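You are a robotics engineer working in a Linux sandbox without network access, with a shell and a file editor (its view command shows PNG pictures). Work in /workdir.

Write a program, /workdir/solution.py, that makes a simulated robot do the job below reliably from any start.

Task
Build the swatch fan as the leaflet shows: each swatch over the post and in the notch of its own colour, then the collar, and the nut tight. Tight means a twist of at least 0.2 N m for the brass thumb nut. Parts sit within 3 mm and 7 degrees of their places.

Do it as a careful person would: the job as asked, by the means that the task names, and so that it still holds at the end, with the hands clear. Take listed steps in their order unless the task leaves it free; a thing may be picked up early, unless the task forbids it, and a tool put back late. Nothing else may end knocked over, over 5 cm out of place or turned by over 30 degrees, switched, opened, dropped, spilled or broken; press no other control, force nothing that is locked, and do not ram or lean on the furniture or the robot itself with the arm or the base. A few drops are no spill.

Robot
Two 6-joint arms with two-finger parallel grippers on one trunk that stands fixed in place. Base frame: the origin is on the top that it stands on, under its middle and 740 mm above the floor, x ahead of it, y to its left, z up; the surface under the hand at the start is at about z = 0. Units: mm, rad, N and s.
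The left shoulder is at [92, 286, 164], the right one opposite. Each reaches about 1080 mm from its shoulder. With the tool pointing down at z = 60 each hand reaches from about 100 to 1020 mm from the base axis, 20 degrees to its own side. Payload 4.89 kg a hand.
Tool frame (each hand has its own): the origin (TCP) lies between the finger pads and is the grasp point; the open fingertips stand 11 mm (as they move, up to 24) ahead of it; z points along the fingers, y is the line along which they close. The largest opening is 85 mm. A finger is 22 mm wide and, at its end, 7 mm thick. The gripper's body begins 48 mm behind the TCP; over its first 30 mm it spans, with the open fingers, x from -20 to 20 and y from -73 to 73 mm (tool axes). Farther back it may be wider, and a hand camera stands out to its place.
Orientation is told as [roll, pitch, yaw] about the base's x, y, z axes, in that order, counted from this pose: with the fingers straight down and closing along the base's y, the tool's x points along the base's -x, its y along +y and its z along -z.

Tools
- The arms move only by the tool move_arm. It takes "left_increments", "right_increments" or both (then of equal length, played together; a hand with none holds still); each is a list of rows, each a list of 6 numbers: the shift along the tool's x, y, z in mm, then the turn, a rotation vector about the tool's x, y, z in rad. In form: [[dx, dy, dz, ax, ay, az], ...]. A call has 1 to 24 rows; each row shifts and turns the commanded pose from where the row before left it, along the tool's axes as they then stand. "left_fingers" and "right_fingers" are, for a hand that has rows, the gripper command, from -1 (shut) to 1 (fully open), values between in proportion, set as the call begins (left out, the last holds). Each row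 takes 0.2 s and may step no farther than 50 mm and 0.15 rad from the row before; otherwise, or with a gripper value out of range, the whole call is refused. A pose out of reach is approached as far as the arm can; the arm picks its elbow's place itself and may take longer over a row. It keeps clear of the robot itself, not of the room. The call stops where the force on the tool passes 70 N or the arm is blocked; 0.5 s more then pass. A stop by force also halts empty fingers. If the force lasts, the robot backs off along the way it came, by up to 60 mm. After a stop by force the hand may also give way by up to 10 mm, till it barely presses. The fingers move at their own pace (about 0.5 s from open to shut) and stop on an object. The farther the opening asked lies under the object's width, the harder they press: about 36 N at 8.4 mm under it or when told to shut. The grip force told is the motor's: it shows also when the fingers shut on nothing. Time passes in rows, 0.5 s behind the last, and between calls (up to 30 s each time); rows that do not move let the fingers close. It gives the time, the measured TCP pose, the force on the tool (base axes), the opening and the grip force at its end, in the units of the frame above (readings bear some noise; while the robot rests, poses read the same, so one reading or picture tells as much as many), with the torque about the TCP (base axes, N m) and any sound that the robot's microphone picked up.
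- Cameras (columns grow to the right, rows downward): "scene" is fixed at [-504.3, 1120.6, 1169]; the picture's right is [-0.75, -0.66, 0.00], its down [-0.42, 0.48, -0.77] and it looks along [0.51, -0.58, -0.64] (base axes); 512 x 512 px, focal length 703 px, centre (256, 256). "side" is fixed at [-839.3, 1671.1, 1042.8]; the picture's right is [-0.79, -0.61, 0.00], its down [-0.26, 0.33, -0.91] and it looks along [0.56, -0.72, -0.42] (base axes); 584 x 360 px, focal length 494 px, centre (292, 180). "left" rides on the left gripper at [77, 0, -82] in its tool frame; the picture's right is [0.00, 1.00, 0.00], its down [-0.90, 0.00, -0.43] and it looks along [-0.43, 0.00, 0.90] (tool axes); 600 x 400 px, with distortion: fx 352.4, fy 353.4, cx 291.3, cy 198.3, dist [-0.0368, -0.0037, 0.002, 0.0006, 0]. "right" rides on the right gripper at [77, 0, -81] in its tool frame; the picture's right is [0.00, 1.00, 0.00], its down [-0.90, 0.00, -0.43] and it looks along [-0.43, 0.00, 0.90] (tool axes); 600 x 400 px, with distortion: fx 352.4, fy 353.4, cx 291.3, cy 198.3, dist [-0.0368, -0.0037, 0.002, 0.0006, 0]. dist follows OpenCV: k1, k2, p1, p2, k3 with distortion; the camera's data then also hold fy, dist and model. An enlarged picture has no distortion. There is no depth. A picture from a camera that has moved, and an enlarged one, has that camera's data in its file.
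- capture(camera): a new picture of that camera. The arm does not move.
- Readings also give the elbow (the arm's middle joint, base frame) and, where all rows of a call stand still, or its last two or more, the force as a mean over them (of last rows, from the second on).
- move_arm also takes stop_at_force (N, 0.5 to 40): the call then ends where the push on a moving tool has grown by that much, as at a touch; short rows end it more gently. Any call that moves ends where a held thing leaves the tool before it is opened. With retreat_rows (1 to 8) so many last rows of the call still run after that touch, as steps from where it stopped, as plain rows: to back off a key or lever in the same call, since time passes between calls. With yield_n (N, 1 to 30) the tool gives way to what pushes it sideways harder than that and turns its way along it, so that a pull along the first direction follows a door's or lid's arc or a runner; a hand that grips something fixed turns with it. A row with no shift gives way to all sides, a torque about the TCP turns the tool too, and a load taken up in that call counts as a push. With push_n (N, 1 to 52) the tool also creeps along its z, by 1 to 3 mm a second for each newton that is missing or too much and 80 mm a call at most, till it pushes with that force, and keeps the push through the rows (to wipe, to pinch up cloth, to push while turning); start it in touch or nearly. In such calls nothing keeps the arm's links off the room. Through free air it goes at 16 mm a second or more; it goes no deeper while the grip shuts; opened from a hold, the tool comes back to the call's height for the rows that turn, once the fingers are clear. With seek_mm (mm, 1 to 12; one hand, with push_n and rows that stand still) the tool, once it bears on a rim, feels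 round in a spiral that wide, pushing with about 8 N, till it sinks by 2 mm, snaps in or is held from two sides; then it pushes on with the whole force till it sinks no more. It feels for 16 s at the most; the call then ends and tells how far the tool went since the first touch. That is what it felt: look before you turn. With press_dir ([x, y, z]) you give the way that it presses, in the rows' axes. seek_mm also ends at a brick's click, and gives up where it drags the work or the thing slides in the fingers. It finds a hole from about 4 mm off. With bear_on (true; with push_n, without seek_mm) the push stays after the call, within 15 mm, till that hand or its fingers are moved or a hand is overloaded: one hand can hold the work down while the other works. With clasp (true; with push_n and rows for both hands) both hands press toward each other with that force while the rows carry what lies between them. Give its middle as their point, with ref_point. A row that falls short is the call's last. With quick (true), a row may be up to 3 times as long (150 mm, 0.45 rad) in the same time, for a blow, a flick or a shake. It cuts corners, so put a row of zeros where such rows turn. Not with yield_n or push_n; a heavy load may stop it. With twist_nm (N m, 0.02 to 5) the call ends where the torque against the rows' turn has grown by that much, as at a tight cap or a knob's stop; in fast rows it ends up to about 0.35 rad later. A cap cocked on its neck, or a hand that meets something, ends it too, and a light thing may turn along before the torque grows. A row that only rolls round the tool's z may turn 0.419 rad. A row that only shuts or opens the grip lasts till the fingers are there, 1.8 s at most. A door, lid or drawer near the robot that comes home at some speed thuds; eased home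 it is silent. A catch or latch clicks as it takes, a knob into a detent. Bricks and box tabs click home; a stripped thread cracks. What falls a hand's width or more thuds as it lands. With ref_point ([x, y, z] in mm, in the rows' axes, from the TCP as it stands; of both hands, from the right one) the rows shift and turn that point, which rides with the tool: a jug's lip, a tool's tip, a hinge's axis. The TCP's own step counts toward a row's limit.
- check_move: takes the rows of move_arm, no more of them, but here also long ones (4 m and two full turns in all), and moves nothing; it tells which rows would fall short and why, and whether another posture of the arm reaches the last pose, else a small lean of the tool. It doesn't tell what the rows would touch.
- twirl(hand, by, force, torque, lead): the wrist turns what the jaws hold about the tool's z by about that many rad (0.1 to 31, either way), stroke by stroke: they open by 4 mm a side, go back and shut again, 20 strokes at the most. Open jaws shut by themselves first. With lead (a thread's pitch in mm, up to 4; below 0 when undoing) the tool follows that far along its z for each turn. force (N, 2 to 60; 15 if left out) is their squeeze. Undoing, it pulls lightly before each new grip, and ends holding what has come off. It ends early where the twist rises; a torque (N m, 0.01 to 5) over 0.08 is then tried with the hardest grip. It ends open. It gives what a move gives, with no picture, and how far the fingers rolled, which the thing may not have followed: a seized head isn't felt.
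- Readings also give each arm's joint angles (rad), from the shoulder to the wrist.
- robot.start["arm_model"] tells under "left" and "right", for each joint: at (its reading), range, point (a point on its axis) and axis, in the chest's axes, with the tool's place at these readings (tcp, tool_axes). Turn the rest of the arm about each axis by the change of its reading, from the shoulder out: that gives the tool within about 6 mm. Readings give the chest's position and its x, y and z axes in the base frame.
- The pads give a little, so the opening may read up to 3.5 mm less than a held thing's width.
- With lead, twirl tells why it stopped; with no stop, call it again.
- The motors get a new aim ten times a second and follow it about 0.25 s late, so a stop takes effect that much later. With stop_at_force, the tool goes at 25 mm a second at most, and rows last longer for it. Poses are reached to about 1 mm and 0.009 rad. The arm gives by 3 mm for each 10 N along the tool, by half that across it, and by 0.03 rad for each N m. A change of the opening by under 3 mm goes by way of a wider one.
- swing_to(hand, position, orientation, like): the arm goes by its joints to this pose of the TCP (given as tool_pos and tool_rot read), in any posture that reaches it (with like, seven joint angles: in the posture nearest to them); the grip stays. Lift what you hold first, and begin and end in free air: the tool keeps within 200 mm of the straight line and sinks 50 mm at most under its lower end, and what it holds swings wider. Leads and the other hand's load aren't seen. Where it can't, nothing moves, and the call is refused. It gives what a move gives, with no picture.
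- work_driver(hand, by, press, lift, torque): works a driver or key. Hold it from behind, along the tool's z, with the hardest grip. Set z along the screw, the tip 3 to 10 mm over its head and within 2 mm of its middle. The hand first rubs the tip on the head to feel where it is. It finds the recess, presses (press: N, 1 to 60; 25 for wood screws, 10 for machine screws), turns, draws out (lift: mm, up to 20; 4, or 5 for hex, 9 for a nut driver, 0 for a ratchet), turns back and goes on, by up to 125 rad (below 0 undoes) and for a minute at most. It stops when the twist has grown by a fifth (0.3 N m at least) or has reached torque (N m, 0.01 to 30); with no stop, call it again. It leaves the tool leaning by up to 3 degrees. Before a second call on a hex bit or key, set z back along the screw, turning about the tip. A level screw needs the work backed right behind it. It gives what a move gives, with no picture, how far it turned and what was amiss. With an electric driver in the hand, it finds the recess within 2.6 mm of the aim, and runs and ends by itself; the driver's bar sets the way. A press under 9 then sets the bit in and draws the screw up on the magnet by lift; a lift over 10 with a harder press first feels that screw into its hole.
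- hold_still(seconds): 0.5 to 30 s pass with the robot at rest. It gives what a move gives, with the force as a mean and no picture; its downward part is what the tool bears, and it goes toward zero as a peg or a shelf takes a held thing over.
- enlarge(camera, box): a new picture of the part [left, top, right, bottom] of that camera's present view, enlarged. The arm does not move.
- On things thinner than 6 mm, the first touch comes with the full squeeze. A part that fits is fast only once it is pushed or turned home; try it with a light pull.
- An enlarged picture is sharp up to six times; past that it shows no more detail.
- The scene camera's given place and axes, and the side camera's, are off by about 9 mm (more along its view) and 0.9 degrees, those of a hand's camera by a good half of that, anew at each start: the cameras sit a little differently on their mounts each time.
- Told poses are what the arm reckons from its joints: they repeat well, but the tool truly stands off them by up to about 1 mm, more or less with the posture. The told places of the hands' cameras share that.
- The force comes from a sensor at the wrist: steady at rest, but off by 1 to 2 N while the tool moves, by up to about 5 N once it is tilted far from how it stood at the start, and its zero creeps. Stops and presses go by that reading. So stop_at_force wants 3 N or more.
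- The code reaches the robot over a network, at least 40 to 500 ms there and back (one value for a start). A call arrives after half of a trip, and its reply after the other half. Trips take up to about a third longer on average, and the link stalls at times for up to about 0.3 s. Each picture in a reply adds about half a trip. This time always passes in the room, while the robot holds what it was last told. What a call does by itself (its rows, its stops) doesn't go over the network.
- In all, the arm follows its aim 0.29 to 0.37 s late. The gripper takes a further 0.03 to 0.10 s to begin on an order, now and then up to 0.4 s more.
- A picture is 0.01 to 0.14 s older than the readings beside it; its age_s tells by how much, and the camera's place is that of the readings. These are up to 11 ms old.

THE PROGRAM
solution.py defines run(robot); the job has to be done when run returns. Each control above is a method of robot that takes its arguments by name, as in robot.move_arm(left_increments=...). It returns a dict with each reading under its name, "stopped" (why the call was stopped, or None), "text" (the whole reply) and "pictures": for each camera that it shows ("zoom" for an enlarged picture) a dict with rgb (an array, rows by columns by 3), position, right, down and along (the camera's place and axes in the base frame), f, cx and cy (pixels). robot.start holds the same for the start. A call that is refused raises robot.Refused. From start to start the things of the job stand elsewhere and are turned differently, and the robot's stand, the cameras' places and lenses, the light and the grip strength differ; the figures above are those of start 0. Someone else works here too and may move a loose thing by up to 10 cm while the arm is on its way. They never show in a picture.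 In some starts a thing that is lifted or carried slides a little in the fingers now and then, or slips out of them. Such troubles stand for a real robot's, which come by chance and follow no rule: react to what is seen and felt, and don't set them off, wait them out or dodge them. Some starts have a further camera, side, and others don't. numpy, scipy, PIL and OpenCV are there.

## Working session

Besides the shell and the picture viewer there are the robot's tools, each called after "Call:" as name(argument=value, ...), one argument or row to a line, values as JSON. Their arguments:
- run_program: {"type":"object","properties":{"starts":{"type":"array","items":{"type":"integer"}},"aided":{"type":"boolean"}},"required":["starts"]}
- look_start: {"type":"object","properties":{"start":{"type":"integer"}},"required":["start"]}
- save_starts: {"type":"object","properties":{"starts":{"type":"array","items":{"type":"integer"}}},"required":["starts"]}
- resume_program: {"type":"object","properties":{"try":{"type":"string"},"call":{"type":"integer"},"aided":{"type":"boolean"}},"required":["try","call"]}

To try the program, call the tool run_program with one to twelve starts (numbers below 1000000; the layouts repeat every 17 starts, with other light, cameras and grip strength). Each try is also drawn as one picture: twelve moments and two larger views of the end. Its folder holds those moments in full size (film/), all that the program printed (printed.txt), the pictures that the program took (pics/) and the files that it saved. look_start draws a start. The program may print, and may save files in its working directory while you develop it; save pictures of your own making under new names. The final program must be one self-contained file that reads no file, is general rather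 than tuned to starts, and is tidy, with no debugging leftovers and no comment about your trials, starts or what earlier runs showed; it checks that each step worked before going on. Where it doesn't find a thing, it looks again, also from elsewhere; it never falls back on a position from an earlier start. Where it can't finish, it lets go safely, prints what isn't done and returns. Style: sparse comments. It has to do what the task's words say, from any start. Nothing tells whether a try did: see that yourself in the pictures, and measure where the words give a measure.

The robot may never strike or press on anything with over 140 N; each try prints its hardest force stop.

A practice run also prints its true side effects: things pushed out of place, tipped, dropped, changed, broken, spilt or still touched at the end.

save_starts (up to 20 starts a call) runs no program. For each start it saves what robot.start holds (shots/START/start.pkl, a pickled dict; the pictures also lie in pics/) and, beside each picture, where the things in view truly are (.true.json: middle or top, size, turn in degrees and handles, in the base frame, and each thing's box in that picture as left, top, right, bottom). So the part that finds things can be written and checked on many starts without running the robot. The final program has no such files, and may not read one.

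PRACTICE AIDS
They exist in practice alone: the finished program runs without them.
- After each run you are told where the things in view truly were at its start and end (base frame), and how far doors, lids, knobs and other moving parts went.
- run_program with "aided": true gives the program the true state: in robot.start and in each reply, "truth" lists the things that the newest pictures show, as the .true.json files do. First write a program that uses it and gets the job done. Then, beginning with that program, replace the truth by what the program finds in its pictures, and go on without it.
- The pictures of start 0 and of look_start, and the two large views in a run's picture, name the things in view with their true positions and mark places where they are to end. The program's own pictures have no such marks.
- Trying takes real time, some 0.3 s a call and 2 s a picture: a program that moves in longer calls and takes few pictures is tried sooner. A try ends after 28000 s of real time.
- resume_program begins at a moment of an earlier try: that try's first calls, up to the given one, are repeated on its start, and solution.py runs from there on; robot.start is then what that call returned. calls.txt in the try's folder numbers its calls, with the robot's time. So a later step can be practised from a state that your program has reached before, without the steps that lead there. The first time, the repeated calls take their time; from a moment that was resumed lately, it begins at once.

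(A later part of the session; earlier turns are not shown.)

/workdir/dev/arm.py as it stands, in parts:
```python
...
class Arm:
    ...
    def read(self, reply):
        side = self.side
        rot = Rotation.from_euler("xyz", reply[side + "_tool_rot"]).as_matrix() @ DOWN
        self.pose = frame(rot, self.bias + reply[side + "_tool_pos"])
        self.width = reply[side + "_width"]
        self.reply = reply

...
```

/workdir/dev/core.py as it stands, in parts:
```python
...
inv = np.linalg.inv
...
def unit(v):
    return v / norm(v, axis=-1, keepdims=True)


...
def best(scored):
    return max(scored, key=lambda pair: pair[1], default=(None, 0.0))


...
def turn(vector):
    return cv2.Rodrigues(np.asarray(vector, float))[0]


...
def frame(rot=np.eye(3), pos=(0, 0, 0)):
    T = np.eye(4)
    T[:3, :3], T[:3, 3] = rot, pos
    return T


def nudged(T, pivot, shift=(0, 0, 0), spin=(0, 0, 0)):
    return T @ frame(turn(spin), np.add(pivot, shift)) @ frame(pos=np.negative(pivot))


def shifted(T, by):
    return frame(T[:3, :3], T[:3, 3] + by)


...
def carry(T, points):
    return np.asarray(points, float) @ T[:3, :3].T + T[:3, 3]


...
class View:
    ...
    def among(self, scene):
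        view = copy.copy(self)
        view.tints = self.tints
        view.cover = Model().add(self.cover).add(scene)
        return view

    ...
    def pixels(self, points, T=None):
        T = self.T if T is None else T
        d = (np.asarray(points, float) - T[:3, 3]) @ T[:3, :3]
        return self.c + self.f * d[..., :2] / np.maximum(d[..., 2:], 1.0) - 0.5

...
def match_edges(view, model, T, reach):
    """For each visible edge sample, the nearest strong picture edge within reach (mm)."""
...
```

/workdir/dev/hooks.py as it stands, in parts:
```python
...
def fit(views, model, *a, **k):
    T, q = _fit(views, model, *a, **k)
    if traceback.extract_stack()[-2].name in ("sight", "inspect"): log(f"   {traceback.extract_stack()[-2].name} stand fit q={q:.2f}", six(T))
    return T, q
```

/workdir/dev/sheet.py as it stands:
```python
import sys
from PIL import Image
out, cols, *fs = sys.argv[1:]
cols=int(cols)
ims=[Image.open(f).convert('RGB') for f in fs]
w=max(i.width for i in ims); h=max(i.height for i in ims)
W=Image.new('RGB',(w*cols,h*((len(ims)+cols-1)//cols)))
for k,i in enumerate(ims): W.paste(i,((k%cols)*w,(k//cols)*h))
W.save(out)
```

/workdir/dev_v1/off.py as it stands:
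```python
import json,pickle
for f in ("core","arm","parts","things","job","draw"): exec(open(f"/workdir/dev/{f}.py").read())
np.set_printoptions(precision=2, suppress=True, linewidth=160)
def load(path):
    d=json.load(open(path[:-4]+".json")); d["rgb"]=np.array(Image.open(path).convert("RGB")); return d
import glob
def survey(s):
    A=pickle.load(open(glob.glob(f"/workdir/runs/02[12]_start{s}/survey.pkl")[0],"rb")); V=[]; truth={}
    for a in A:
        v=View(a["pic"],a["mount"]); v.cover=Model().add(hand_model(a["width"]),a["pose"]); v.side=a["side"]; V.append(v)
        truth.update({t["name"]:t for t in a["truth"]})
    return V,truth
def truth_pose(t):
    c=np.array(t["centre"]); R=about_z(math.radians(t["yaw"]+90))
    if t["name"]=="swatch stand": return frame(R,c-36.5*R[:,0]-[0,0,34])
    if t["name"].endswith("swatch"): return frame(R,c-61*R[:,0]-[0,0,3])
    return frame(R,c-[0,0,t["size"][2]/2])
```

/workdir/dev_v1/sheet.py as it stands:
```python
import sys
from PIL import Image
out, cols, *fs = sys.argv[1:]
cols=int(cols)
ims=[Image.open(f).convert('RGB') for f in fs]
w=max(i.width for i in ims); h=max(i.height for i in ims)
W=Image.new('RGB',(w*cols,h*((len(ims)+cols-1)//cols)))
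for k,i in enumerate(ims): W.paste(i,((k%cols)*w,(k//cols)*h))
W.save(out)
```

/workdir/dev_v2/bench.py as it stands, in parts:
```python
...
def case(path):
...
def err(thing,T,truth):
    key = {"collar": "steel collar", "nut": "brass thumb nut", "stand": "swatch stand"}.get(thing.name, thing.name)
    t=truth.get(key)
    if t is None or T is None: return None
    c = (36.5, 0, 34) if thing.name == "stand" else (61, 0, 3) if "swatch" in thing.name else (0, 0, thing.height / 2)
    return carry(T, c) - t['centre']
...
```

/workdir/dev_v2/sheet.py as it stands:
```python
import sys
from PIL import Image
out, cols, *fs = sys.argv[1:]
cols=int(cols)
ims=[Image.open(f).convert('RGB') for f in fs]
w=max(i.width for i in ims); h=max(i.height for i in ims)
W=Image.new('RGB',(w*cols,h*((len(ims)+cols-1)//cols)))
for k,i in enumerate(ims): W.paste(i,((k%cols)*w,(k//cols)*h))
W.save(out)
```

View /tmp/s.jpg

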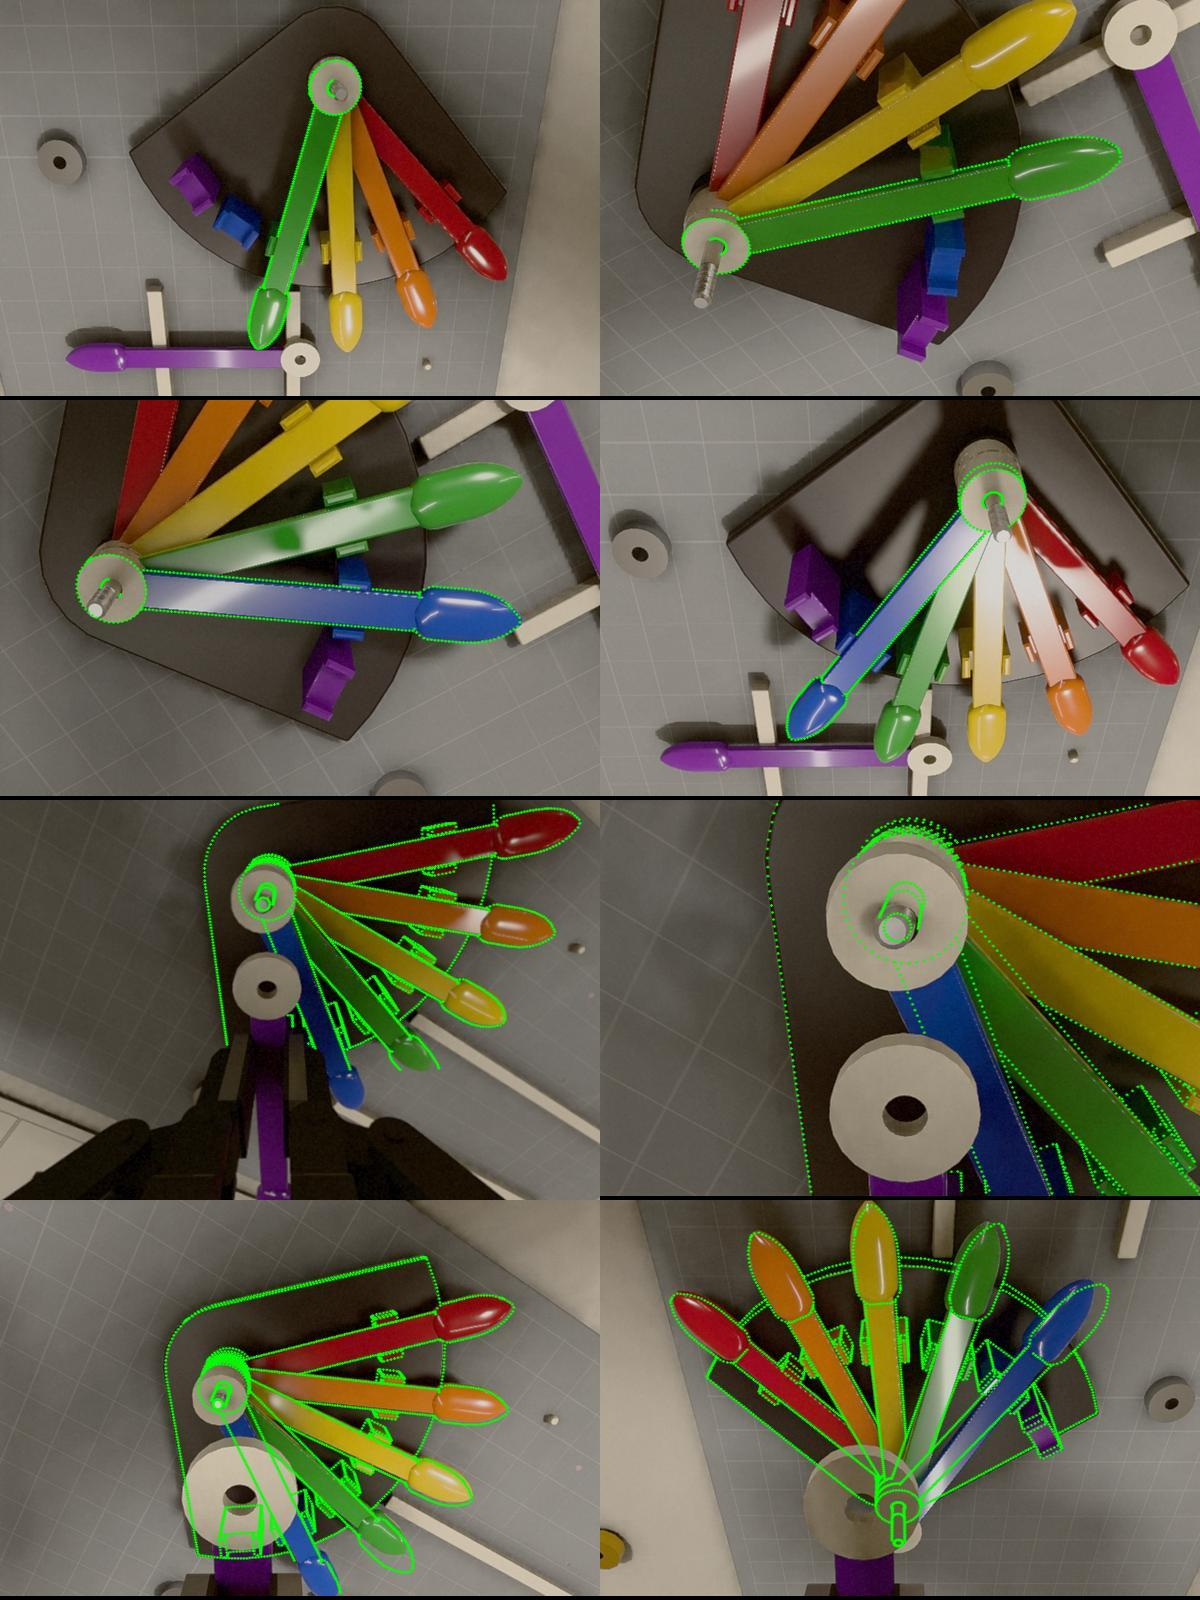

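```bash
cd /workdir; cut -c1-170 runs/045_start206/log.txt | sed -n '/===== orange/,/===== green/p' | grep -v "find \|plan " | head -150
```

```text
[92 220s] ===== orange swatch
[95 229s] #10 match orange swatch x1 q=0.65 [ 316.18 -435.87   13.42] [-0.14  0.1  -2.65] err [-0.88  2.31 -1.69]  cpu 1.6
[98 236s] #11 match orange swatch x2 q=0.76 [ 316.09 -436.63   12.  ] [ 0.09  1.58 -2.92] err [-0.93  1.25 -4.68]  cpu 3.7
[104 250s] #12 approach orange swatch q=0.92 moved [-0.72 -0.3   3.58] [-0.03 -0.17  0.15]
[108 258s]    holding 12.0 grip N 44.1
[113 268s] #13 sight orange swatch q=0.80 moved [-0.01 -0.33  0.92] [ 0.49 -0.4   0.14]
[113 268s] #14 sight stand q=0.60 moved [ 0.22 -0.64  1.41] [-0.03  0.01  0.33]
[113 268s]    sight stand fit q=0.62 [ 134.89 -778.57    3.83] [-1.98 -2.21 71.06]
[113 268s]    sight stand fit q=0.46 [ 134.7 -777.9    2.5] [-1.43 -2.39 70.86]
[115 274s]    down [-0.89 -0.61 46.1 ] stop
[120 299s]    down [-0.89 -0.28  4.28] stop
[122 306s]    down [-1.12 -0.26  1.96] stop
[124 312s]    down [-0.91 -0.49  1.98] stop
[126 318s]    down [-0.91 -0.29  1.97] stop
[128 324s]    down [-1.3  -0.7   2.01] stop
[130 331s]    down [-0.81 -0.64  2.22] stop
Trying again: the orange swatch does not go down the post.
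[135 341s] #15 match stand x1 q=0.44 [ 135.42 -778.3     3.17] [-1.41 -2.37 70.9 ] err [-0.18  0.07 -0.2 ]  cpu 2.6
[139 351s] #16 match stand x2 q=0.38 [ 135.49 -777.38    2.39] [-1.72 -2.31 70.81] err [-0.13  1.13 -1.12]  cpu 3.8
[144 363s] #17 sight orange swatch q=0.80 moved [-0.02  0.03  0.09] [0.11 0.05 0.  ]
[144 363s] #18 sight stand q=0.65 moved [-1.2  -0.41  0.85] [-0.01  0.01 -0.14]
[144 363s]    sight stand fit q=0.64 [ 135.44 -778.83    3.59] [-1.88 -2.2  70.7 ]
[144 363s]    sight stand fit q=0.47 [ 135.33 -778.92    3.23] [-1.73 -2.3  70.66]
[147 376s]    down [-0.57  0.2  29.22] stop
[151 394s]    down [-1.02  0.2   1.45] stop
[157 402s] #19 match orange swatch x1 q=0.79 [ 133.1  -780.27   34.33] [ -2.44  -1.9  100.28] err [-0.93 -1.24  7.72]  cpu 0.4
[161 410s] #20 match orange swatch x2 q=0.51 [ 132.67 -779.56   22.84] [ -0.72   1.18 100.09] err [-1.02 -0.46 -4.38]  cpu 3.6
[161 410s]    inspect stand fit q=0.38 [ 134.71 -778.4     1.17] [-1.78 -2.31 70.45]
[161 410s] sits orange swatch True [-1.01  1.2  -1.25] [ 3.06  0.55 -0.34]
[161 410s] ===== yellow swatch
[164 419s] #21 match yellow swatch x1 q=0.69 [ 292.94 -995.56   15.92] [-0.18  3.39 -3.15] err [ 0.92  1.09 -2.68]  cpu 3.6
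[167 428s] #22 match yellow swatch x2 q=0.67 [ 290.94 -996.31   12.25] [-1.82  0.27 -2.58] err [-1.1   1.04 -3.  ]  cpu 3.1
[173 441s] #23 approach yellow swatch q=0.96 moved [ 2.   -0.31  2.66] [ 0.36 -0.09 -0.11]
[177 449s]    holding 12.0 grip N 44.3
[181 454s] #24 sight yellow swatch q=0.52 moved [-1.14  0.59 -1.18] [ 0.49  0.45 -0.18]
[181 454s] #25 sight yellow swatch q=0.52 moved [-1.14  0.59 -1.18] [ 0.49  0.45 -0.18]
[181 454s] #26 sight yellow swatch q=0.48 moved [-1.18  0.54  2.04] [ 0.28  5.73 -0.18]
[181 454s] #27 sight yellow swatch q=0.50 moved [-0.76  0.6  -4.38] [ 0.61 -4.88 -0.15]
[181 454s] #28 sight yellow swatch q=0.30 moved [-3.88  0.75  4.64] [ 0.15  1.53 -0.01]
[181 454s] #29 sight yellow swatch q=0.24 moved [ 2.19  0.7  -1.08] [ 0.47 -1.06 -0.45]
[181 454s] #30 sight stand q=0.47 moved [2.14 0.05 1.25] [0.   0.   0.31]
[181 454s]    sight stand fit q=0.62 [ 134.13 -775.88    6.14] [-1.53 -1.49 70.9 ]
[181 454s]    sight stand fit q=0.69 [ 134.13 -775.88    6.14] [-1.53 -1.49 70.9 ]
[183 463s]    down [ 0.59  0.35 35.97] stop
[185 469s]    down [ 1.08  0.08 35.8 ] stop
[187 476s]    down [ 0.46 -0.13 35.75] stop
[189 483s]    down [ 0.41 -0.17 35.74] stop
[191 489s]    down [ 0.73  0.1  35.55] stop
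[193 495s]    down [ 0.48 -0.15 35.55] stop
Trying again: the yellow swatch does not go down the post.
[198 503s] #31 match stand x1 q=0.36 [ 134.18 -775.68    3.23] [-1.7  -2.15 70.54] err [-0.2   2.82 -0.35]  cpu 1.3
[202 512s] #32 match stand x2 q=0.29 [ 134.64 -776.38    1.3 ] [-2.12 -2.29 70.72] err [-0.05  2.3  -2.36]  cpu 3.1
[205 517s] #33 match stand x1 q=0.37 [ 132.97 -778.6     3.51] [-1.8  -2.07 70.76] err [-1.54  0.01 -0.14]  cpu 1.7
[209 527s] #34 match stand x2 q=0.27 [ 134.91 -776.75    0.31] [-1.43 -2.62 71.14] err [ 0.03  1.59 -2.96]  cpu 2.6
[224 553s] #35 match stand x1 q=0.28 [ 133.42 -775.3     4.64] [-0.01 -0.96 70.49] err [0.17 2.79 1.11]  cpu 1.6
[226 553s] #36 match stand x1 q=0.26 [ 133.29 -775.44    4.15] [ 0.06 -0.63 70.39] err [0.27 2.72 0.48]  cpu 1.4
[230 564s] #37 match stand x2 q=0.33 [ 134.71 -776.45    0.71] [-1.24 -2.43 70.93] err [ 0.11  1.83 -2.57]  cpu 2.4
[253 608s] #38 match stand x1 q=0.26 [ 132.33 -777.4     0.35] [-0.15  0.01 70.34] err [-0.44  1.05 -3.71]  cpu 2.2
[255 608s] #39 match stand x1 q=0.25 [ 132.41 -777.44    0.29] [-0.31 -0.06 70.42] err [-0.49  1.07 -3.79]  cpu 2.1
[259 621s] #40 match stand x2 q=0.29 [ 134.82 -776.46    0.89] [-1.31 -2.42 71.01] err [ 0.16  1.86 -2.43]  cpu 5.3
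Trying again: the stand is nowhere to be seen.
[262 628s] #41 match stand x1 q=0.27 [ 133.59 -775.79   -0.61] [ 0.13 -0.31 70.37] err [ 0.76  2.43 -4.42]  cpu 2.9
[264 628s] #42 match stand x1 q=0.27 [ 133.61 -775.81   -0.42] [ 0.09 -0.32 70.32] err [ 0.78  2.42 -4.24]  cpu 2.7
[268 642s] #43 match stand x2 q=0.32 [ 134.91 -776.32    0.77] [-1.25 -2.54 70.9 ] err [ 0.28  1.92 -2.47]  cpu 3.6
[271 648s] #44 match stand x1 q=0.24 [ 132.7  -777.6     0.34] [-0.31  0.02 70.39] err [-0.15  0.93 -3.77]  cpu 1.5
[273 648s] #45 match stand x1 q=0.26 [ 132.68 -777.44    0.18] [-0.13  0.03 70.33] err [-0.06  1.   -3.88]  cpu 1.5
[277 659s] #46 match stand x2 q=0.29 [ 134.51 -776.47    1.87] [-2.   -2.05 70.73] err [-0.03  2.24 -1.86]  cpu 3.2
[292 686s] #47 match stand x1 q=0.27 [ 133.35 -775.51    4.62] [-0.07 -0.72 70.42] err [0.23 2.68 0.94]  cpu 2.3
[294 686s] #48 match stand x1 q=0.24 [ 133.01 -775.72    5.02] [-0.01 -0.08 70.26] err [0.3  2.61 1.06]  cpu 2.5
[316 731s] #49 match stand x1 q=0.26 [ 132.79 -777.52    0.16] [-0.35 -0.03 70.38] err [-0.07  1.01 -3.94]  cpu 2.9
[318 731s] #50 match stand x1 q=0.26 [ 133.03 -777.61   -0.1 ] [-0.4  -0.01 70.4 ] err [ 0.13  0.95 -4.23]  cpu 2.3
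[322 744s] #51 match stand x2 q=0.30 [ 134.76 -776.48    0.9 ] [-1.16 -2.28 70.93] err [ 0.25  1.81 -2.42]  cpu 4.2
Trying again: the stand is nowhere to be seen.
[325 751s] #52 match stand x1 q=0.28 [ 133.45 -775.7     0.09] [ 0.06 -0.63 70.44] err [ 0.4   2.46 -3.58]  cpu 1.7
[327 751s] #53 match stand x1 q=0.29 [ 133.43 -775.78   -0.4 ] [ 0.01 -0.55 70.48] err [ 0.38  2.44 -4.13]  cpu 2.9
[331 763s] #54 match stand x2 q=0.34 [ 134.72 -776.39    0.97] [-1.27 -2.41 70.98] err [ 0.09  1.91 -2.33]  cpu 2.9
[334 769s] #55 match stand x1 q=0.26 [ 133.22 -777.44   -0.04] [-0.36 -0.07 70.41] err [ 0.3   1.08 -4.13]  cpu 2.1
[336 769s] #56 match stand x1 q=0.26 [ 132.85 -777.51    0.25] [-0.25  0.05 70.36] err [ 0.06  1.   -3.85]  cpu 1.8
[340 781s] #57 match stand x2 q=0.28 [ 135.04 -776.55    0.91] [-1.32 -2.36 71.06] err [ 0.37  1.8  -2.43]  cpu 4.7
[355 810s] #58 match stand x1 q=0.26 [ 133.67 -775.19    5.04] [ 0.01 -0.78 70.54] err [0.48 2.97 1.42]  cpu 2.8
[357 810s] #59 match stand x1 q=0.27 [ 133.63 -775.27    4.76] [-0.16 -0.86 70.48] err [0.38 2.92 1.12]  cpu 1.7
[361 822s] #60 match stand x2 q=0.31 [ 135.17 -776.64    0.68] [-1.37 -2.44 71.1 ] err [ 0.42  1.72 -2.65]  cpu 5.1
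[367 839s] STOP move_arm stopped in row 18 (right hand): the held thing left the tool; the commanded pose is now the measured one
Trying again: the yellow swatch slipped out of the fingers.
[371 846s] #61 match stand x1 q=0.51 [ 131.49 -776.51    6.55] [ 0.08 -0.86 70.6 ] err [-1.75  1.61  3.  ]  cpu 2.5
[375 855s] #62 match stand x2 q=0.52 [ 134.3  -777.      2.67] [-1.76 -2.44 70.78] err [-0.39  1.48 -0.78]  cpu 5.3
[378 863s] #63 match yellow swatch x1 q=0.71 [ 319.96 -710.42    3.73] [  0.25   0.45 159.27] err [ 0.92  1.18 -2.14]  cpu 3.7
[382 874s] #64 match yellow swatch x2 q=0.76 [ 320.05 -711.08    2.14] [ -2.6    1.6  159.64] err [ 0.8   0.17 -5.99]  cpu 0.5
[387 885s] #65 approach yellow swatch q=0.90 moved [0.07 0.19 3.75] [-0.26 -0.69 -0.19]
[389 888s]    not arrived right (np.float64(1.2219592851026122), np.float64(0.00408077007930806)) stopped in row 7 (right hand): the force on the tool changed by as much 
[392 894s]    holding 12.0 grip N 44.1
[392 894s] set down yellow swatch [32.46 -0.09 11.98] [  -0.23 -151.46   -0.08]
[396 906s]    down [ -71.68 -173.2   -23.76] stop
[398 910s]    laid at [ 293.4  -875.45   14.79] [-0.2  -0.16 -2.31] cpu 0.2
[402 915s] #66 match yellow swatch x1 q=0.65 [ 291.95 -875.88   14.21] [ 0.23  0.09 -2.46] err [-2.1   0.5  -0.89]  cpu 2.2
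[405 923s] #67 match yellow swatch x2 q=0.68 [ 292.78 -875.66   12.34] [-1.2   0.43 -2.29] err [-1.25  0.96 -3.09]  cpu 3.6
[410 934s] #68 approach yellow swatch q=0.96 moved [1.96 0.3  2.37] [ 0.34 -0.13 -0.08]
[414 942s]    holding 12.0 grip N 43.5
[418 947s] #69 sight yellow swatch q=0.53 moved [-1.26 -0.   -0.79] [ 0.15  0.43 -0.21]
[418 947s] #70 sight yellow swatch q=0.53 moved [-1.26 -0.   -0.79] [ 0.15  0.43 -0.21]
[418 947s] #71 sight yellow swatch q=0.52 moved [-1.26 -0.03  2.4 ] [ 0.    5.72 -0.2 ]
[418 947s] #72 sight yellow swatch q=0.52 moved [-0.9   0.01 -3.94] [ 0.23 -4.93 -0.2 ]
[418 947s] #73 sight yellow swatch q=0.32 moved [-3.62  0.12  5.12] [0.25 1.52 0.01]
[418 947s] #74 sight yellow swatch q=0.25 moved [ 1.83  0.18 -1.21] [ 0.64 -2.09 -0.47]
[418 947s] #75 sight stand q=0.51 moved [ 1.21 -0.16  0.6 ] [0.01 0.   0.15]
[418 947s]    sight stand fit q=0.66 [ 133.61 -775.57    6.3 ] [-1.46 -1.52 70.68]
[418 947s]    sight stand fit q=0.74 [ 133.64 -775.6     6.3 ] [-1.46 -1.52 70.68]
[420 956s]    down [ 0.88  0.57 35.97] stop
[422 962s]    down [ 0.32  0.27 35.93] stop
[424 969s]    down [-0.33 -0.13 35.22] stop
[426 976s]    down [-0.31  0.27 35.27] stop
[429 989s]    down [ 0.21  0.28 18.74] stop
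[432 1004s]    down [ 0.38  0.53 -0.76] stop
[438 1014s] #76 match yellow swatch x1 q=0.69 [ 129.59 -770.5    39.09] [-2.11 -1.64 79.36] err [-2.29  5.48  7.  ]  cpu 3.9
[442 1026s] #77 match yellow swatch x2 q=0.51 [ 128.34 -778.63   38.76] [-4.63  0.81 78.74] err [-2.84 -2.72  3.26]  cpu 5.3
[442 1026s]    inspect stand fit q=0.35 [ 132.96 -775.74    2.06] [-1.49 -1.57 69.74]
[442 1026s] sits yellow swatch False [-3.63  2.72  8.83] [-0.77  3.39 -0.91]
Trying again: the yellow swatch does not sit in its place.
[445 1034s] #78 match stand x1 q=0.52 [ 132.21 -776.84    4.01] [-2.04 -1.78 69.65] err [-0.57 -0.25  0.16]  cpu 3.0
[449 1044s] #79 match stand x2 q=0.43 [ 132.73 -775.77    2.33] [-1.85 -2.17 69.62] err [-0.16  0.61 -1.27]  cpu 3.8
[452 1052s] #80 match yellow swatch x1 q=0.77 [ 128.86 -773.15   35.66] [-4.95  0.3  78.65] err [-2.25  2.75  0.34]  cpu 0.2
[456 1059s] #81 match yellow swatch x2 q=0.57 [ 130.68 -775.12   29.14] [-3.41 -1.76 79.35] err [-1.22  0.9  -3.67]  cpu 6.0
[456 1059s]    inspect stand fit q=0.35 [ 133.19 -775.39    1.39] [-1.79 -2.13 69.57]
[456 1059s] sits yellow swatch True [ 0.37  0.88 -1.12] [-0.78  0.99 -0.23]
[456 1059s] ===== green swatch
```

```bash
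cd /workdir/runs/045_start206 && head -30 log.txt | cut -c1-230 && python3 ../../dev/sheet.py /tmp/s.jpg 1 dbg_016_*.jpg dbg_020_*.jpg dbg_024_*.jpg dbg_032_*.jpg
```

```text
[12 18s] camera right 0.98 [3.64 6.23 2.76] [0.37 0.17 0.26]
[23 30s] camera left 1.0 [ 1.96 -5.37  3.33] [ 0.02 -0.08 -0.16]
[47 87s] find 10 views [('collar', 'err [-2.53  1.36 -0.  ]'), ('nut', 'err [-2.28  1.05 -0.5 ]')] cpu 19.8
[47 87s] explored [('stand', 'err [-4.39 -0.36  0.85]'), ('red swatch', 'err [-3.38  2.12 -1.25]'), ('orange swatch', 'err [-1.31  1.28 -1.58]'), ('yellow swatch', 'err [-3.48  0.26 -0.41]'), ('green swatch', 'err [-1.6   2.04 -1.
[50 121s] #1 match stand x1 q=0.49 [ 131.8  -775.99    5.25] [-0.04 -0.26 70.99] err [-1.44  1.46  1.36]  cpu 1.7
[54 130s] #2 match stand x2 q=0.60 [ 134.15 -776.11    2.26] [-1.29 -2.37 70.82] err [-0.37  1.18 -1.06]  cpu 0.7
[54 130s] ===== red swatch
[57 135s] #3 match red swatch x1 q=0.62 [ 297.65 -875.68   14.12] [-0.09  0.06 -2.67] err [ 0.59  1.48 -0.95]  cpu 2.7
[60 143s] #4 match red swatch x2 q=0.65 [ 296.63 -876.39   12.71] [-2.68  0.46 -2.67] err [-0.41  0.9  -2.71]  cpu 3.3
[62 143s] plan red swatch right [30.   0.  22.9] [0. 0. 0.] twist 1.24 cpu 0.2
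[65 152s] #5 approach red swatch q=0.88 moved [-1.23 -0.47  2.38] [0.25 0.   0.28]
[69 160s]    holding 12.0 grip N 44.5
[74 170s] #6 sight red swatch q=0.76 moved [-0.38  0.59  1.55] [0.83 1.   0.45]
[74 170s] #7 sight stand q=0.60 moved [-1.49 -1.58  0.73] [-0.02  0.01  0.21]
[74 170s]    sight stand fit q=0.64 [ 135.16 -778.18    3.51] [-1.84 -2.18 71.01]
[74 170s]    sight stand fit q=0.44 [ 135.08 -777.95    3.02] [-1.32 -2.38 71.04]
[80 197s]    down [-0.79  0.34  1.73] stop
[82 204s]    down [-1.05  0.28  1.58] stop
[88 212s] #8 match red swatch x1 q=0.80 [ 134.29 -779.3    29.69] [ -2.5   -1.82 120.67] err [ 0.05 -0.85  8.58]  cpu 0.4
[92 220s] #9 match red swatch x2 q=0.54 [ 133.12 -778.79   18.34] [ -2.07   1.82 120.4 ] err [-0.79 -0.11 -4.04]  cpu 3.8
[92 220s]    inspect stand fit q=0.43 [ 134.19 -777.8     1.06] [-1.39 -2.38 70.53]
[92 220s] sits red swatch True [-0.64  0.72 -0.69] [ 2.79  1.12 -0.07]
[92 220s] ===== orange swatch
[95 229s] #10 match orange swatch x1 q=0.65 [ 316.18 -435.87   13.42] [-0.14  0.1  -2.65] err [-0.88  2.31 -1.69]  cpu 1.6
[98 236s] #11 match orange swatch x2 q=0.76 [ 316.09 -436.63   12.  ] [ 0.09  1.58 -2.92] err [-0.93  1.25 -4.68]  cpu 3.7
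[100 236s] plan orange swatch right [30.   0.  22.9] [0. 0. 0.] twist 0.48 cpu 0.2
[104 250s] #12 approach orange swatch q=0.92 moved [-0.72 -0.3   3.58] [-0.03 -0.17  0.15]
[108 258s]    holding 12.0 grip N 44.1
[113 268s] #13 sight orange swatch q=0.80 moved [-0.01 -0.33  0.92] [ 0.49 -0.4   0.14]
[113 268s] #14 sight stand q=0.60 moved [ 0.22 -0.64  1.41] [-0.03  0.01  0.33]
```

View /tmp/s.jpg

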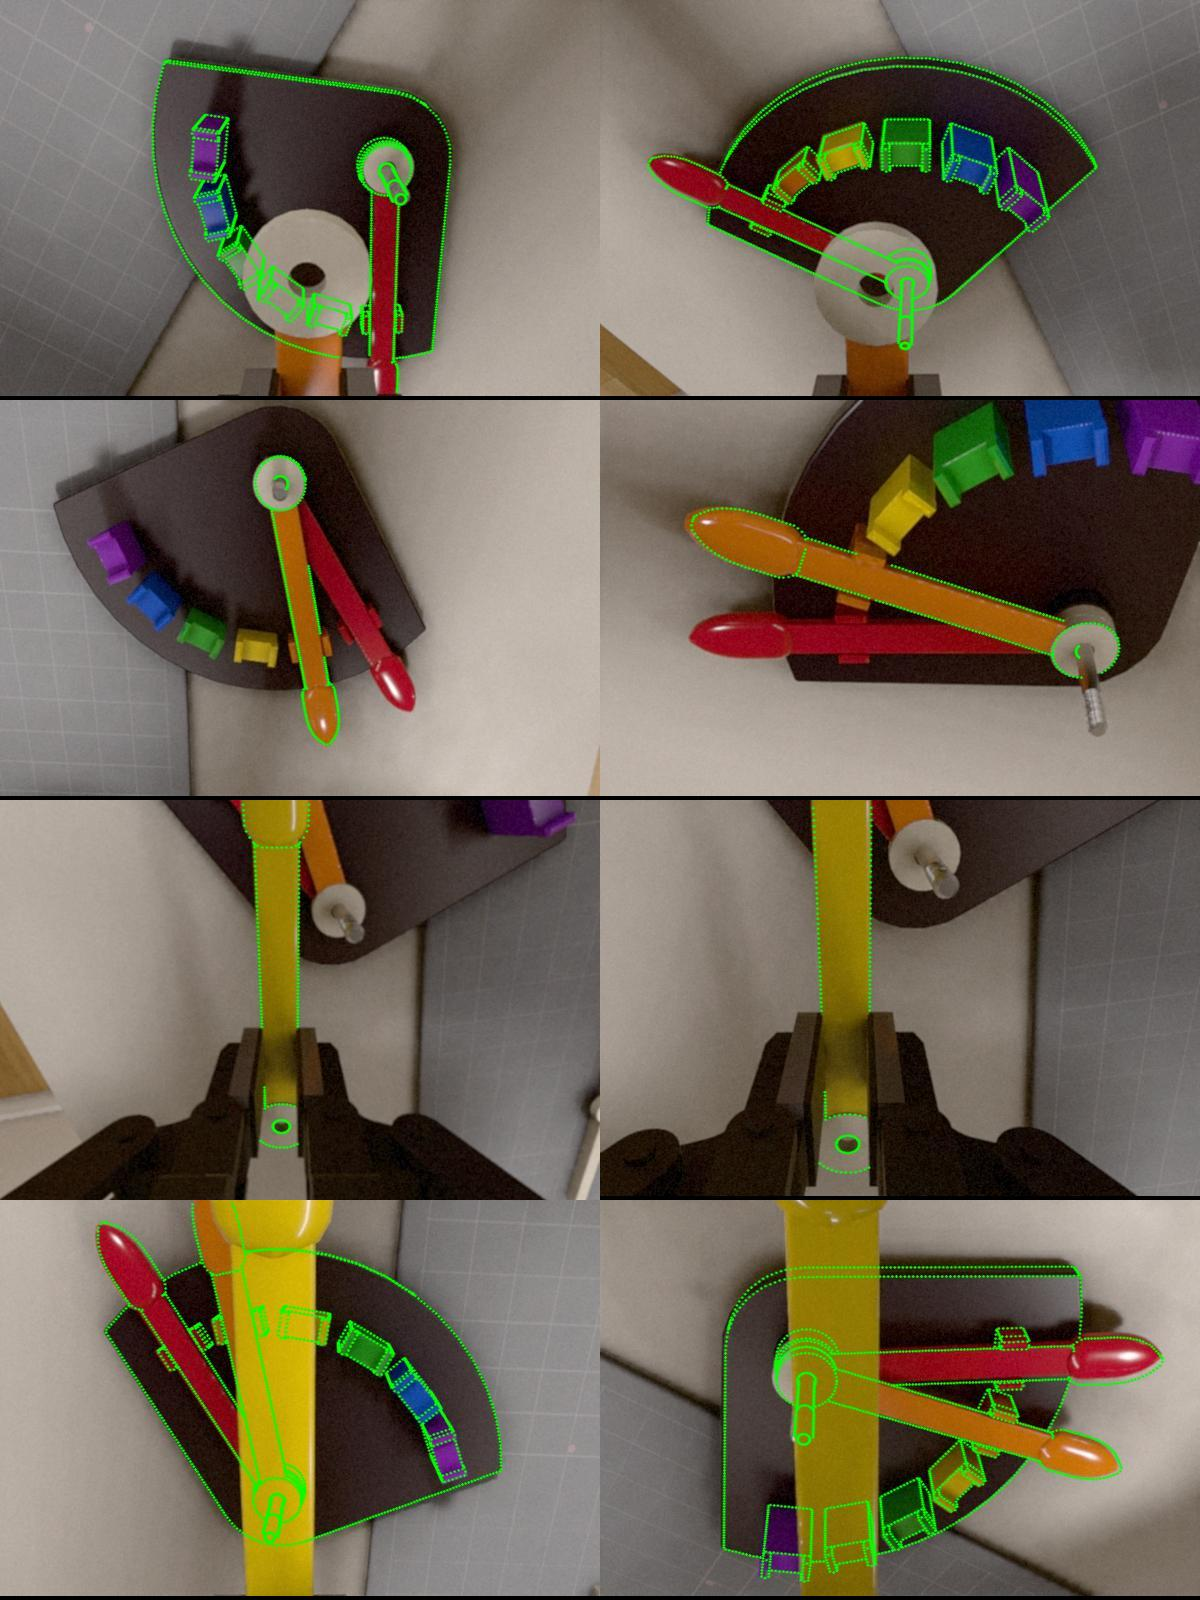

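```bash
cd /workdir && cat dev/bench.py; cat /tmp/v.py 2>/dev/null | head -30; for s in 51 52 55 56 57 206; do echo == $s; grep -h "camera " runs/045_start$s/log.txt; grep -h " x2 " runs/045_start$s/log.txt | head -4 | cut -c1-150; grep -h -B8 "does not go down" runs/045_start$s/log.txt | grep down | cut -c1-70 | head -8; done
```

```text
import sys,time
exec(open('/workdir/dev/off.py').read())
def things():
    t={x.name:x for x in [Stand(),Collar(),Nut()]+[Swatch(k) for k in range(6)]}
    return t
def six(T): return f"{T[:3,3]} {np.degrees(rotvec(T[:3,:3]))}"
def case(path):
    name,T0,T,q,truth,known,views,solids=pickle.load(open(path,'rb'))
    th=things(); 
    for n,x in th.items():
        if n in known: x.T=known[n]
    for n,x in th.items():
        if n not in known and n not in ('stand',name) and 'swatch' in n and all((COLOURS[k]+' swatch') not in known for k in range(COLOURS.index(n.split()[0]))): th['stand'].take(x)
    thing=th[name]; thing.T=T0
    scene=Model()
    for n,x in th.items():
        if n in known and n!=name: scene.add(x.model,x.T,0)
    return thing,[unpack(v) for v in views],scene,truth,T,q
def err(thing,T,truth):
    key = {"collar": "steel collar", "nut": "brass thumb nut", "stand": "swatch stand"}.get(thing.name, thing.name)
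    t=truth.get(key)
    if t is None or T is None: return None
    c = (36.5, 0, 34) if thing.name == "stand" else (61, 0, 3) if "swatch" in thing.name else (0, 0, thing.height / 2)
    return carry(T, c) - t['centre']
if __name__=="__main__":
    pat=sys.argv[1]; which=sys.argv[2] if len(sys.argv)>2 else ''; ims=[]
    for p in sorted(glob.glob(pat)):
        thing,V,scene,truth,Told,qold=case(p)
        if which not in thing.name or (len(V)<2 and '-1' not in sys.argv): continue
        t0=time.process_time(); T,q=thing.match(V,scene)
        print(p[5:],thing.name,len(V),f"q {qold:.2f}->{q:.2f}",'err',err(thing,Told,truth),'->',err(thing,T,truth),np.degrees(rotvec(T[:3,:3]@about_z(-yaw_of(T[:3,:3]))))[:2] if T is not None else None,f"{time.process_time()-t0:.1f}s",flush=True)
        if T is not None: ims+=[overlay(v.among(scene),[(thing.model,T)]) for v in V]
    for i in range(0,len(ims),12): sheet(ims[i:i+12],f'/tmp/b{i//12}.jpg',4)
exec(open('/workdir/dev/bench.py').read().split('if __name__')[0])
ims=[]
for p in sys.argv[1:]:
    thing,V,scene,truth,Told,q=case(p); T,q=thing.match(V,scene); print(p,q,getattr(thing,'overturned',0))
    ims+=[overlay(v.among(scene),[(thing.model,T)]) for v in V]
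sheet(ims,'/tmp/v.jpg',2)
== 51
[11 18s] camera right 0.99 [ 1.48 -6.41 -1.77] [ 0.17 -0.11  0.79]
[22 33s] camera left 0.98 [1.8  1.16 1.38] [-0.02 -0.38  0.19]
[32 67s] #2 match stand x2 q=0.78 [243.56 -21.56   6.42] [ 0.23 -0.1  72.44] err [-0.4   1.1   0.55]  cpu 0.5
[40 85s] #4 match red swatch x2 q=0.94 [ 294.04 -217.78   15.96] [0.65 0.72 1.36] err [0.06 0.63 0.2 ]  cpu 0.4
[71 164s] #9 match red swatch x2 q=0.83 [245.08 -22.05  24.99] [ -1.19   0.49 122.73] err [ 1.06  0.3  -0.13]  cpu 0.4
[80 184s] #11 match orange swatch x2 q=0.91 [282.33 222.11  15.02] [0.1  0.49 1.54] err [ 0.33  0.74 -0.5 ]  cpu 0.4
== 52
[11 16s] camera right 1.0 [ 2.74 -2.74  2.97] [-0.13  0.28  0.05]
[22 31s] camera left 1.0 [-3.01  3.74 -4.09] [-0.46 -0.37  0.08]
[32 66s] #2 match stand x2 q=0.56 [439.72 -10.51   4.79] [  -0.51    0.16 -165.24] err [ 0.64  1.15 -0.99]  cpu 0.4
[40 85s] #4 match red swatch x2 q=0.98 [ 315.42 -217.77   14.71] [0.88 0.23 0.41] err [ 2.43  0.62 -0.53]  cpu 0.4
[71 164s] #9 match red swatch x2 q=0.88 [441.76 -10.12  24.97] [   1.      0.82 -115.51] err [ 2.47  1.78 -0.18]  cpu 0.2
[79 182s] #11 match orange swatch x2 q=0.76 [310.85 222.6   11.07] [1.37 0.12 0.3 ] err [ 0.86  0.85 -4.05]  cpu 4.3
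[219 548s]    down [-0.63  0.    4.04] stop
[221 555s]    down [-0.56 -0.15  3.91] stop
[223 561s]    down [-0.58 -0.41  3.97] stop
[225 568s]    down [-0.38 -0.3   3.97] stop
[227 575s]    down [-0.82 -0.16  3.97] stop
[229 582s]    down [-0.55 -0.4   3.97] stop
Trying again: the blue swatch does not go down the post.
== 55
[11 14s] camera right 0.97 [2.7  0.17 1.78] [ 0.2  -0.34  0.73]
[22 26s] camera left 1.0 [-4.02  0.81 -8.38] [ 0.4   0.22 -0.03]
[34 61s] #2 match stand x2 q=0.71 [ 305.63 -109.91    6.26] [ 0.18  0.02 88.17] err [ 0.87 -0.49  0.32]  cpu 0.8
[40 75s] #4 match red swatch x2 q=0.78 [ 341.24 -255.9    15.41] [0.03 0.97 1.81] err [ 0.25  0.02 -0.62]  cpu 0.5
[69 139s] #9 match red swatch x2 q=0.73 [ 306.64 -110.1    24.33] [ -1.92  -0.91 137.78] err [ 0.39 -0.12 -0.88]  cpu 5.2
[77 163s] #11 match orange swatch x2 q=0.67 [326.35 184.73  13.73] [-1.31  0.31  1.82] err [-0.67  0.74 -1.62]  cpu 4.7
== 56
[11 18s] camera right 0.98 [-1.85 -0.32 -3.21] [ 0.23 -0.52  0.13]
[22 33s] camera left 0.99 [ 7.24  2.65 -4.99] [-0.05  0.29  0.31]
[32 66s] #2 match stand x2 q=0.77 [323.64  11.36   6.9 ] [ 0.01 -0.03 83.66] err [ 0.67 -1.38  0.92]  cpu 0.6
[40 88s] #4 match red swatch x2 q=0.79 [ 337.88 -220.83   14.13] [ 0.26  0.59 -0.17] err [-0.1  -1.03 -1.5 ]  cpu 0.4
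[59 125s] #7 match stand x2 q=0.60 [323.73  12.16   5.87] [-0.15 -0.09 83.67] err [ 0.67 -0.53 -0.15]  cpu 0.6
[65 137s] #9 match red swatch x2 q=0.70 [ 319.46 -147.9     5.82] [-0.06  0.75 49.36] err [ 1.22 -0.6  -0.9 ]  cpu 5.5
[194 488s]    down [-0.43 -0.42  1.92] stop
[196 495s]    down [-0.68 -0.17  1.74] stop
[198 502s]    down [-0.05 -0.4   1.73] stop
[200 508s]    down [ 0.21 -0.26  1.83] stop
[202 514s]    down [ 0.68 -0.38  1.83] stop
[204 521s]    down [ 0.89 -0.31  1.99] stop
Trying again: the green swatch does not go down the post.
== 57
[11 21s] camera right 0.99 [ 0.73 -2.74  1.59] [ 0.36 -0.39  0.03]
[22 40s] camera left 0.99 [ 0.5  -1.12  4.05] [-0.38 -0.02  0.05]
[32 76s] #2 match stand x2 q=0.71 [383.29  47.15   5.42] [ 0.2  -0.04 -9.67] err [ 0.24  0.9  -0.56]  cpu 0.7
[40 98s] #4 match red swatch x2 q=0.65 [ 322.5  -173.53   15.11] [ 1.58  0.6  -2.13] err [ 1.49  1.12 -0.55]  cpu 4.7
[73 204s] #9 match red swatch x2 q=0.65 [383.77  46.83  21.95] [ 0.33  0.99 39.99] err [-0.45  1.03 -2.91]  cpu 4.7
[79 223s] #11 match orange swatch x2 q=0.85 [339.26 266.07  12.61] [ 1.11  0.06 -2.36] err [ 0.21  0.49 -2.48]  cpu 0.4
[135 377s]    down [-0.25  0.49 17.15] stop
[138 390s]    down [-0.59  0.19  2.05] stop
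[140 398s]    down [-0.44  0.15  1.91] stop
[142 404s]    down [-0.64 -0.13  1.89] stop
[144 411s]    down [-0.39  0.21  1.95] stop
[146 419s]    down [-0.39  0.48  1.85] stop
[148 427s]    down [-0.43 -0.14  1.83] stop
Trying again: the yellow swatch does not go down the post.
== 206
[12 18s] camera right 0.98 [3.64 6.23 2.76] [0.37 0.17 0.26]
[23 30s] camera left 1.0 [ 1.96 -5.37  3.33] [ 0.02 -0.08 -0.16]
[54 130s] #2 match stand x2 q=0.60 [ 134.15 -776.11    2.26] [-1.29 -2.37 70.82] err [-0.37  1.18 -1.06]  cpu 0.7
[60 143s] #4 match red swatch x2 q=0.65 [ 296.63 -876.39   12.71] [-2.68  0.46 -2.67] err [-0.41  0.9  -2.71]  cpu 3.3
[92 220s] #9 match red swatch x2 q=0.54 [ 133.12 -778.79   18.34] [ -2.07   1.82 120.4 ] err [-0.79 -0.11 -4.04]  cpu 3.8
[98 236s] #11 match orange swatch x2 q=0.76 [ 316.09 -436.63   12.  ] [ 0.09  1.58 -2.92] err [-0.93  1.25 -4.68]  cpu 3.7
[115 274s]    down [-0.89 -0.61 46.1 ] stop
[120 299s]    down [-0.89 -0.28  4.28] stop
[122 306s]    down [-1.12 -0.26  1.96] stop
[124 312s]    down [-0.91 -0.49  1.98] stop
[126 318s]    down [-0.91 -0.29  1.97] stop
[128 324s]    down [-1.3  -0.7   2.01] stop
[130 331s]    down [-0.81 -0.64  2.22] stop
Trying again: the orange swatch does not go down the post.
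```

```bash
cd /workdir && cat dev/off.py && cat > dev/t_bundle.py <<'EOF'
import sys
exec(open('/workdir/dev/bench.py').read().split('if __name__')[0])
from scipy.optimize import least_squares
def sets_of(run):
    out={}
    for p in sorted(glob.glob(run+'/m_*.pkl')):
        thing,V,scene,truth,T,q=case(p)
        if len(V)<2 or q<0.45 or T is None or not ('swatch' in thing.name or thing.name=='stand'): continue
        ms=[]
        for v in V:
            v=v.among(scene)
            P,qq=best(fit([v],thing.model,shifted(T,d*unit(T[:3,3]-v.eye)),[4,4,8,.03,.03,.05],pivot=thing.pivot) for d in (-10,-5,0,5))
            m=match_edges(v,thing.model,P,0.35); m['side']=tuple((inv(v.told)@v.T)[:3,3].round(1)); m['q']=qq; m['P']=P; ms.append(m)
        if ms[0]['side']==ms[1]['side']: out.setdefault(ms[0]['side'],[]).append((thing,T,ms,truth))
    return out
def solve_all(S,free):
    n=len(S)
    def res(x):
        c=x[:7]*free; R=[]
        for i,(thing,T,ms,_) in enumerate(S):
            P=nudged(T,thing.pivot,x[7+6*i:10+6*i],x[10+6*i:13+6*i]*0.01)
            for m in ms:
                v=m['view']; C=v.T@frame(turn(c[3:6]*0.01),c[:3]); k=slice(None,None,3)
                px=v.c+(v.pixels(carry(P,m['points'][k]),C)+0.5-v.c)*(1+0.01*c[6])-0.5
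                R.append(np.sum((px-m['found'][k])*m['across'][k],1)/m['scale']*np.sqrt(m['weight'][k]))
        return np.concatenate(R+[x[:7]*0.01])
    r=least_squares(res,np.zeros(7+6*n),loss='soft_l1',f_scale=0.1,max_nfev=25)
    x=r.x; E=[err(t,nudged(T,t.pivot,x[7+6*i:10+6*i],x[10+6*i:13+6*i]*0.01),tr) for i,(t,T,ms,tr) in enumerate(S)]
    return x[:7]*free,r.cost,np.array([e for e in E if e is not None])
for run in sys.argv[1:]:
    for side,S in sets_of(run).items():
        S=S[:9]; print(run,np.array(side),len(S),'single q',np.mean([m['q'] for s in S for m in s[2]]).round(2))
        for name,free in (('none',[0]*7),('rot',[0,0,0,1,1,1,0]),('mount',[1]*6+[0]),('all',[1]*7)):
            c,cost,E=solve_all(S,np.array(free,float))
            print(f"   {name:6s} cost {cost:6.1f} shift",c[:3],'deg',np.degrees(c[3:6]*.01),f'f% {c[6]:.2f}','err',E.mean(0),E.std(0),flush=True)
EOF
timeout 560 python3 dev/t_bundle.py runs/045_start206 runs/045_start52 runs/045_start57
```

```text
import json,pickle
for f in ("core","arm","parts","things","job","draw"): exec(open(f"/workdir/dev/{f}.py").read())
np.set_printoptions(precision=2, suppress=True, linewidth=160)
def load(path):
    d=json.load(open(path[:-4]+".json")); d["rgb"]=np.array(Image.open(path).convert("RGB")); return d
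import glob
def survey(s):
    A=pickle.load(open(glob.glob(f"/workdir/runs/02[12]_start{s}/survey.pkl")[0],"rb")); V=[]; truth={}
    for a in A:
        v=View(a["pic"],a["mount"]); v.cover=Model().add(hand_model(a["width"]),a["pose"]); v.side=a["side"]; V.append(v)
        truth.update({t["name"]:t for t in a["truth"]})
    return V,truth
def truth_pose(t):
    c=np.array(t["centre"]); R=about_z(math.radians(t["yaw"]+90))
    if t["name"]=="swatch stand": return frame(R,c-36.5*R[:,0]-[0,0,34])
    if t["name"].endswith("swatch"): return frame(R,c-61*R[:,0]-[0,0,3])
    return frame(R,c-[0,0,t["size"][2]/2])
def unpack(d):
    v=View.__new__(View); v.__dict__.update({k:x for k,x in d.items() if k!="solids"}); v.cover=Model(); v.cover.solids=list(d["solids"])
    v.smooth=cv2.GaussianBlur(np.sqrt(v.rgb.astype(np.float32)/255+0.01),(0,0),0.9); v.grain=np.median(norm((v.smooth[2:]-v.smooth[:-2])[::3,::3],axis=2))/2+2e-4; return v
runs/045_start206 [3.6 6.2 2.8] 9 single q 0.69
   none   cost   76.3 shift [0. 0. 0.] deg [0. 0. 0.] f% 0.00 err [-0.58  0.64 -3.65] [0.54 0.51 1.22]
   rot    cost   47.1 shift [0. 0. 0.] deg [-0.32  0.04 -0.26] f% -0.00 err [-0.55  0.86  0.04] [0.32 0.18 0.42]
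   mount  cost   46.9 shift [ 0.18  0.89 -0.44] deg [-0.2   0.02 -0.3 ] f% -0.00 err [-0.53  0.85  0.42] [0.33 0.2  0.45]
   all    cost   46.6 shift [1.51 0.11 3.96] deg [-0.32 -0.34  0.26] f% -1.54 err [-0.53  0.86  0.13] [0.3  0.17 0.46]
runs/045_start52 [-3.   3.7 -4.1] 6 single q 0.72
   none   cost   45.9 shift [0. 0. 0.] deg [0. 0. 0.] f% 0.00 err [ 1.14  0.94 -4.25] [0.98 0.14 0.61]
   rot    cost   25.5 shift [0. 0. 0.] deg [-0.34 -0.06  0.5 ] f% -0.00 err [ 1.57  0.94 -0.85] [0.28 0.12 0.55]
   mount  cost   24.7 shift [-2.74 -1.32  1.28] deg [-0.45  0.68 -0.73] f% 0.00 err [ 1.51  1.   -1.97] [0.3  0.17 0.46]
   all    cost   24.7 shift [-3.39 -1.74  3.59] deg [-0.52  0.87 -1.05] f% -0.80 err [ 1.48  1.01 -2.13] [0.32 0.18 0.46]
runs/045_start52 [ 2.7 -2.7  3. ] 8 single q 0.82
   none   cost   23.1 shift [0. 0. 0.] deg [0. 0. 0.] f% 0.00 err [ 2.27  1.   -0.36] [0.27 0.52 0.49]
   rot    cost   19.3 shift [0. 0. 0.] deg [-0.1  -0.04  0.41] f% -0.00 err [2.28 0.95 0.73] [0.33 0.47 0.45]
   mount  cost   19.3 shift [ 1.81 -0.21  0.12] deg [-0.13 -0.51  1.11] f% -0.00 err [2.27 0.95 0.57] [0.32 0.47 0.47]
   all    cost   19.2 shift [ 1.82 -0.55  1.89] deg [-0.17 -0.54  1.22] f% -0.59 err [2.28 0.96 0.36] [0.31 0.47 0.46]
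runs/045_start57 [ 0.5 -1.1  4. ] 9 single q 0.77
   none   cost   60.3 shift [0. 0. 0.] deg [0. 0. 0.] f% 0.00 err [-0.18  0.92 -3.02] [0.4  0.47 0.67]
   rot    cost   39.1 shift [0. 0. 0.] deg [-0.23  0.    0.22] f% -0.00 err [ 0.25  0.99 -0.5 ] [0.32 0.31 0.49]
   mount  cost   38.5 shift [-1.46 -0.56  0.85] deg [-0.25  0.38 -0.33] f% -0.00 err [ 0.26  1.01 -1.21] [0.31 0.34 0.46]
   all    cost   38.3 shift [-1.64 -0.89  3.45] deg [-0.31  0.42 -0.35] f% -0.91 err [ 0.26  1.02 -1.31] [0.31 0.35 0.47]
runs/045_start57 [ 0.7 -2.7  1.6] 6 single q 0.72
   none   cost   37.8 shift [0. 0. 0.] deg [0. 0. 0.] f% 0.00 err [ 0.59  0.75 -0.59] [0.52 0.17 0.93]
   rot    cost   27.6 shift [0. 0. 0.] deg [-0.03  0.07  0.11] f% 0.00 err [ 0.82  1.09 -0.08] [0.39 0.12 0.43]
   mount  cost   27.3 shift [ 5.08 -2.    0.03] deg [-0.41 -1.25  2.11] f% -0.00 err [ 0.79  1.03 -0.25] [0.4  0.12 0.38]
   all    cost   27.3 shift [ 5.01 -2.09  0.69] deg [-0.42 -1.23  2.09] f% -0.23 err [ 0.79  1.03 -0.29] [0.4  0.12 0.39]
```

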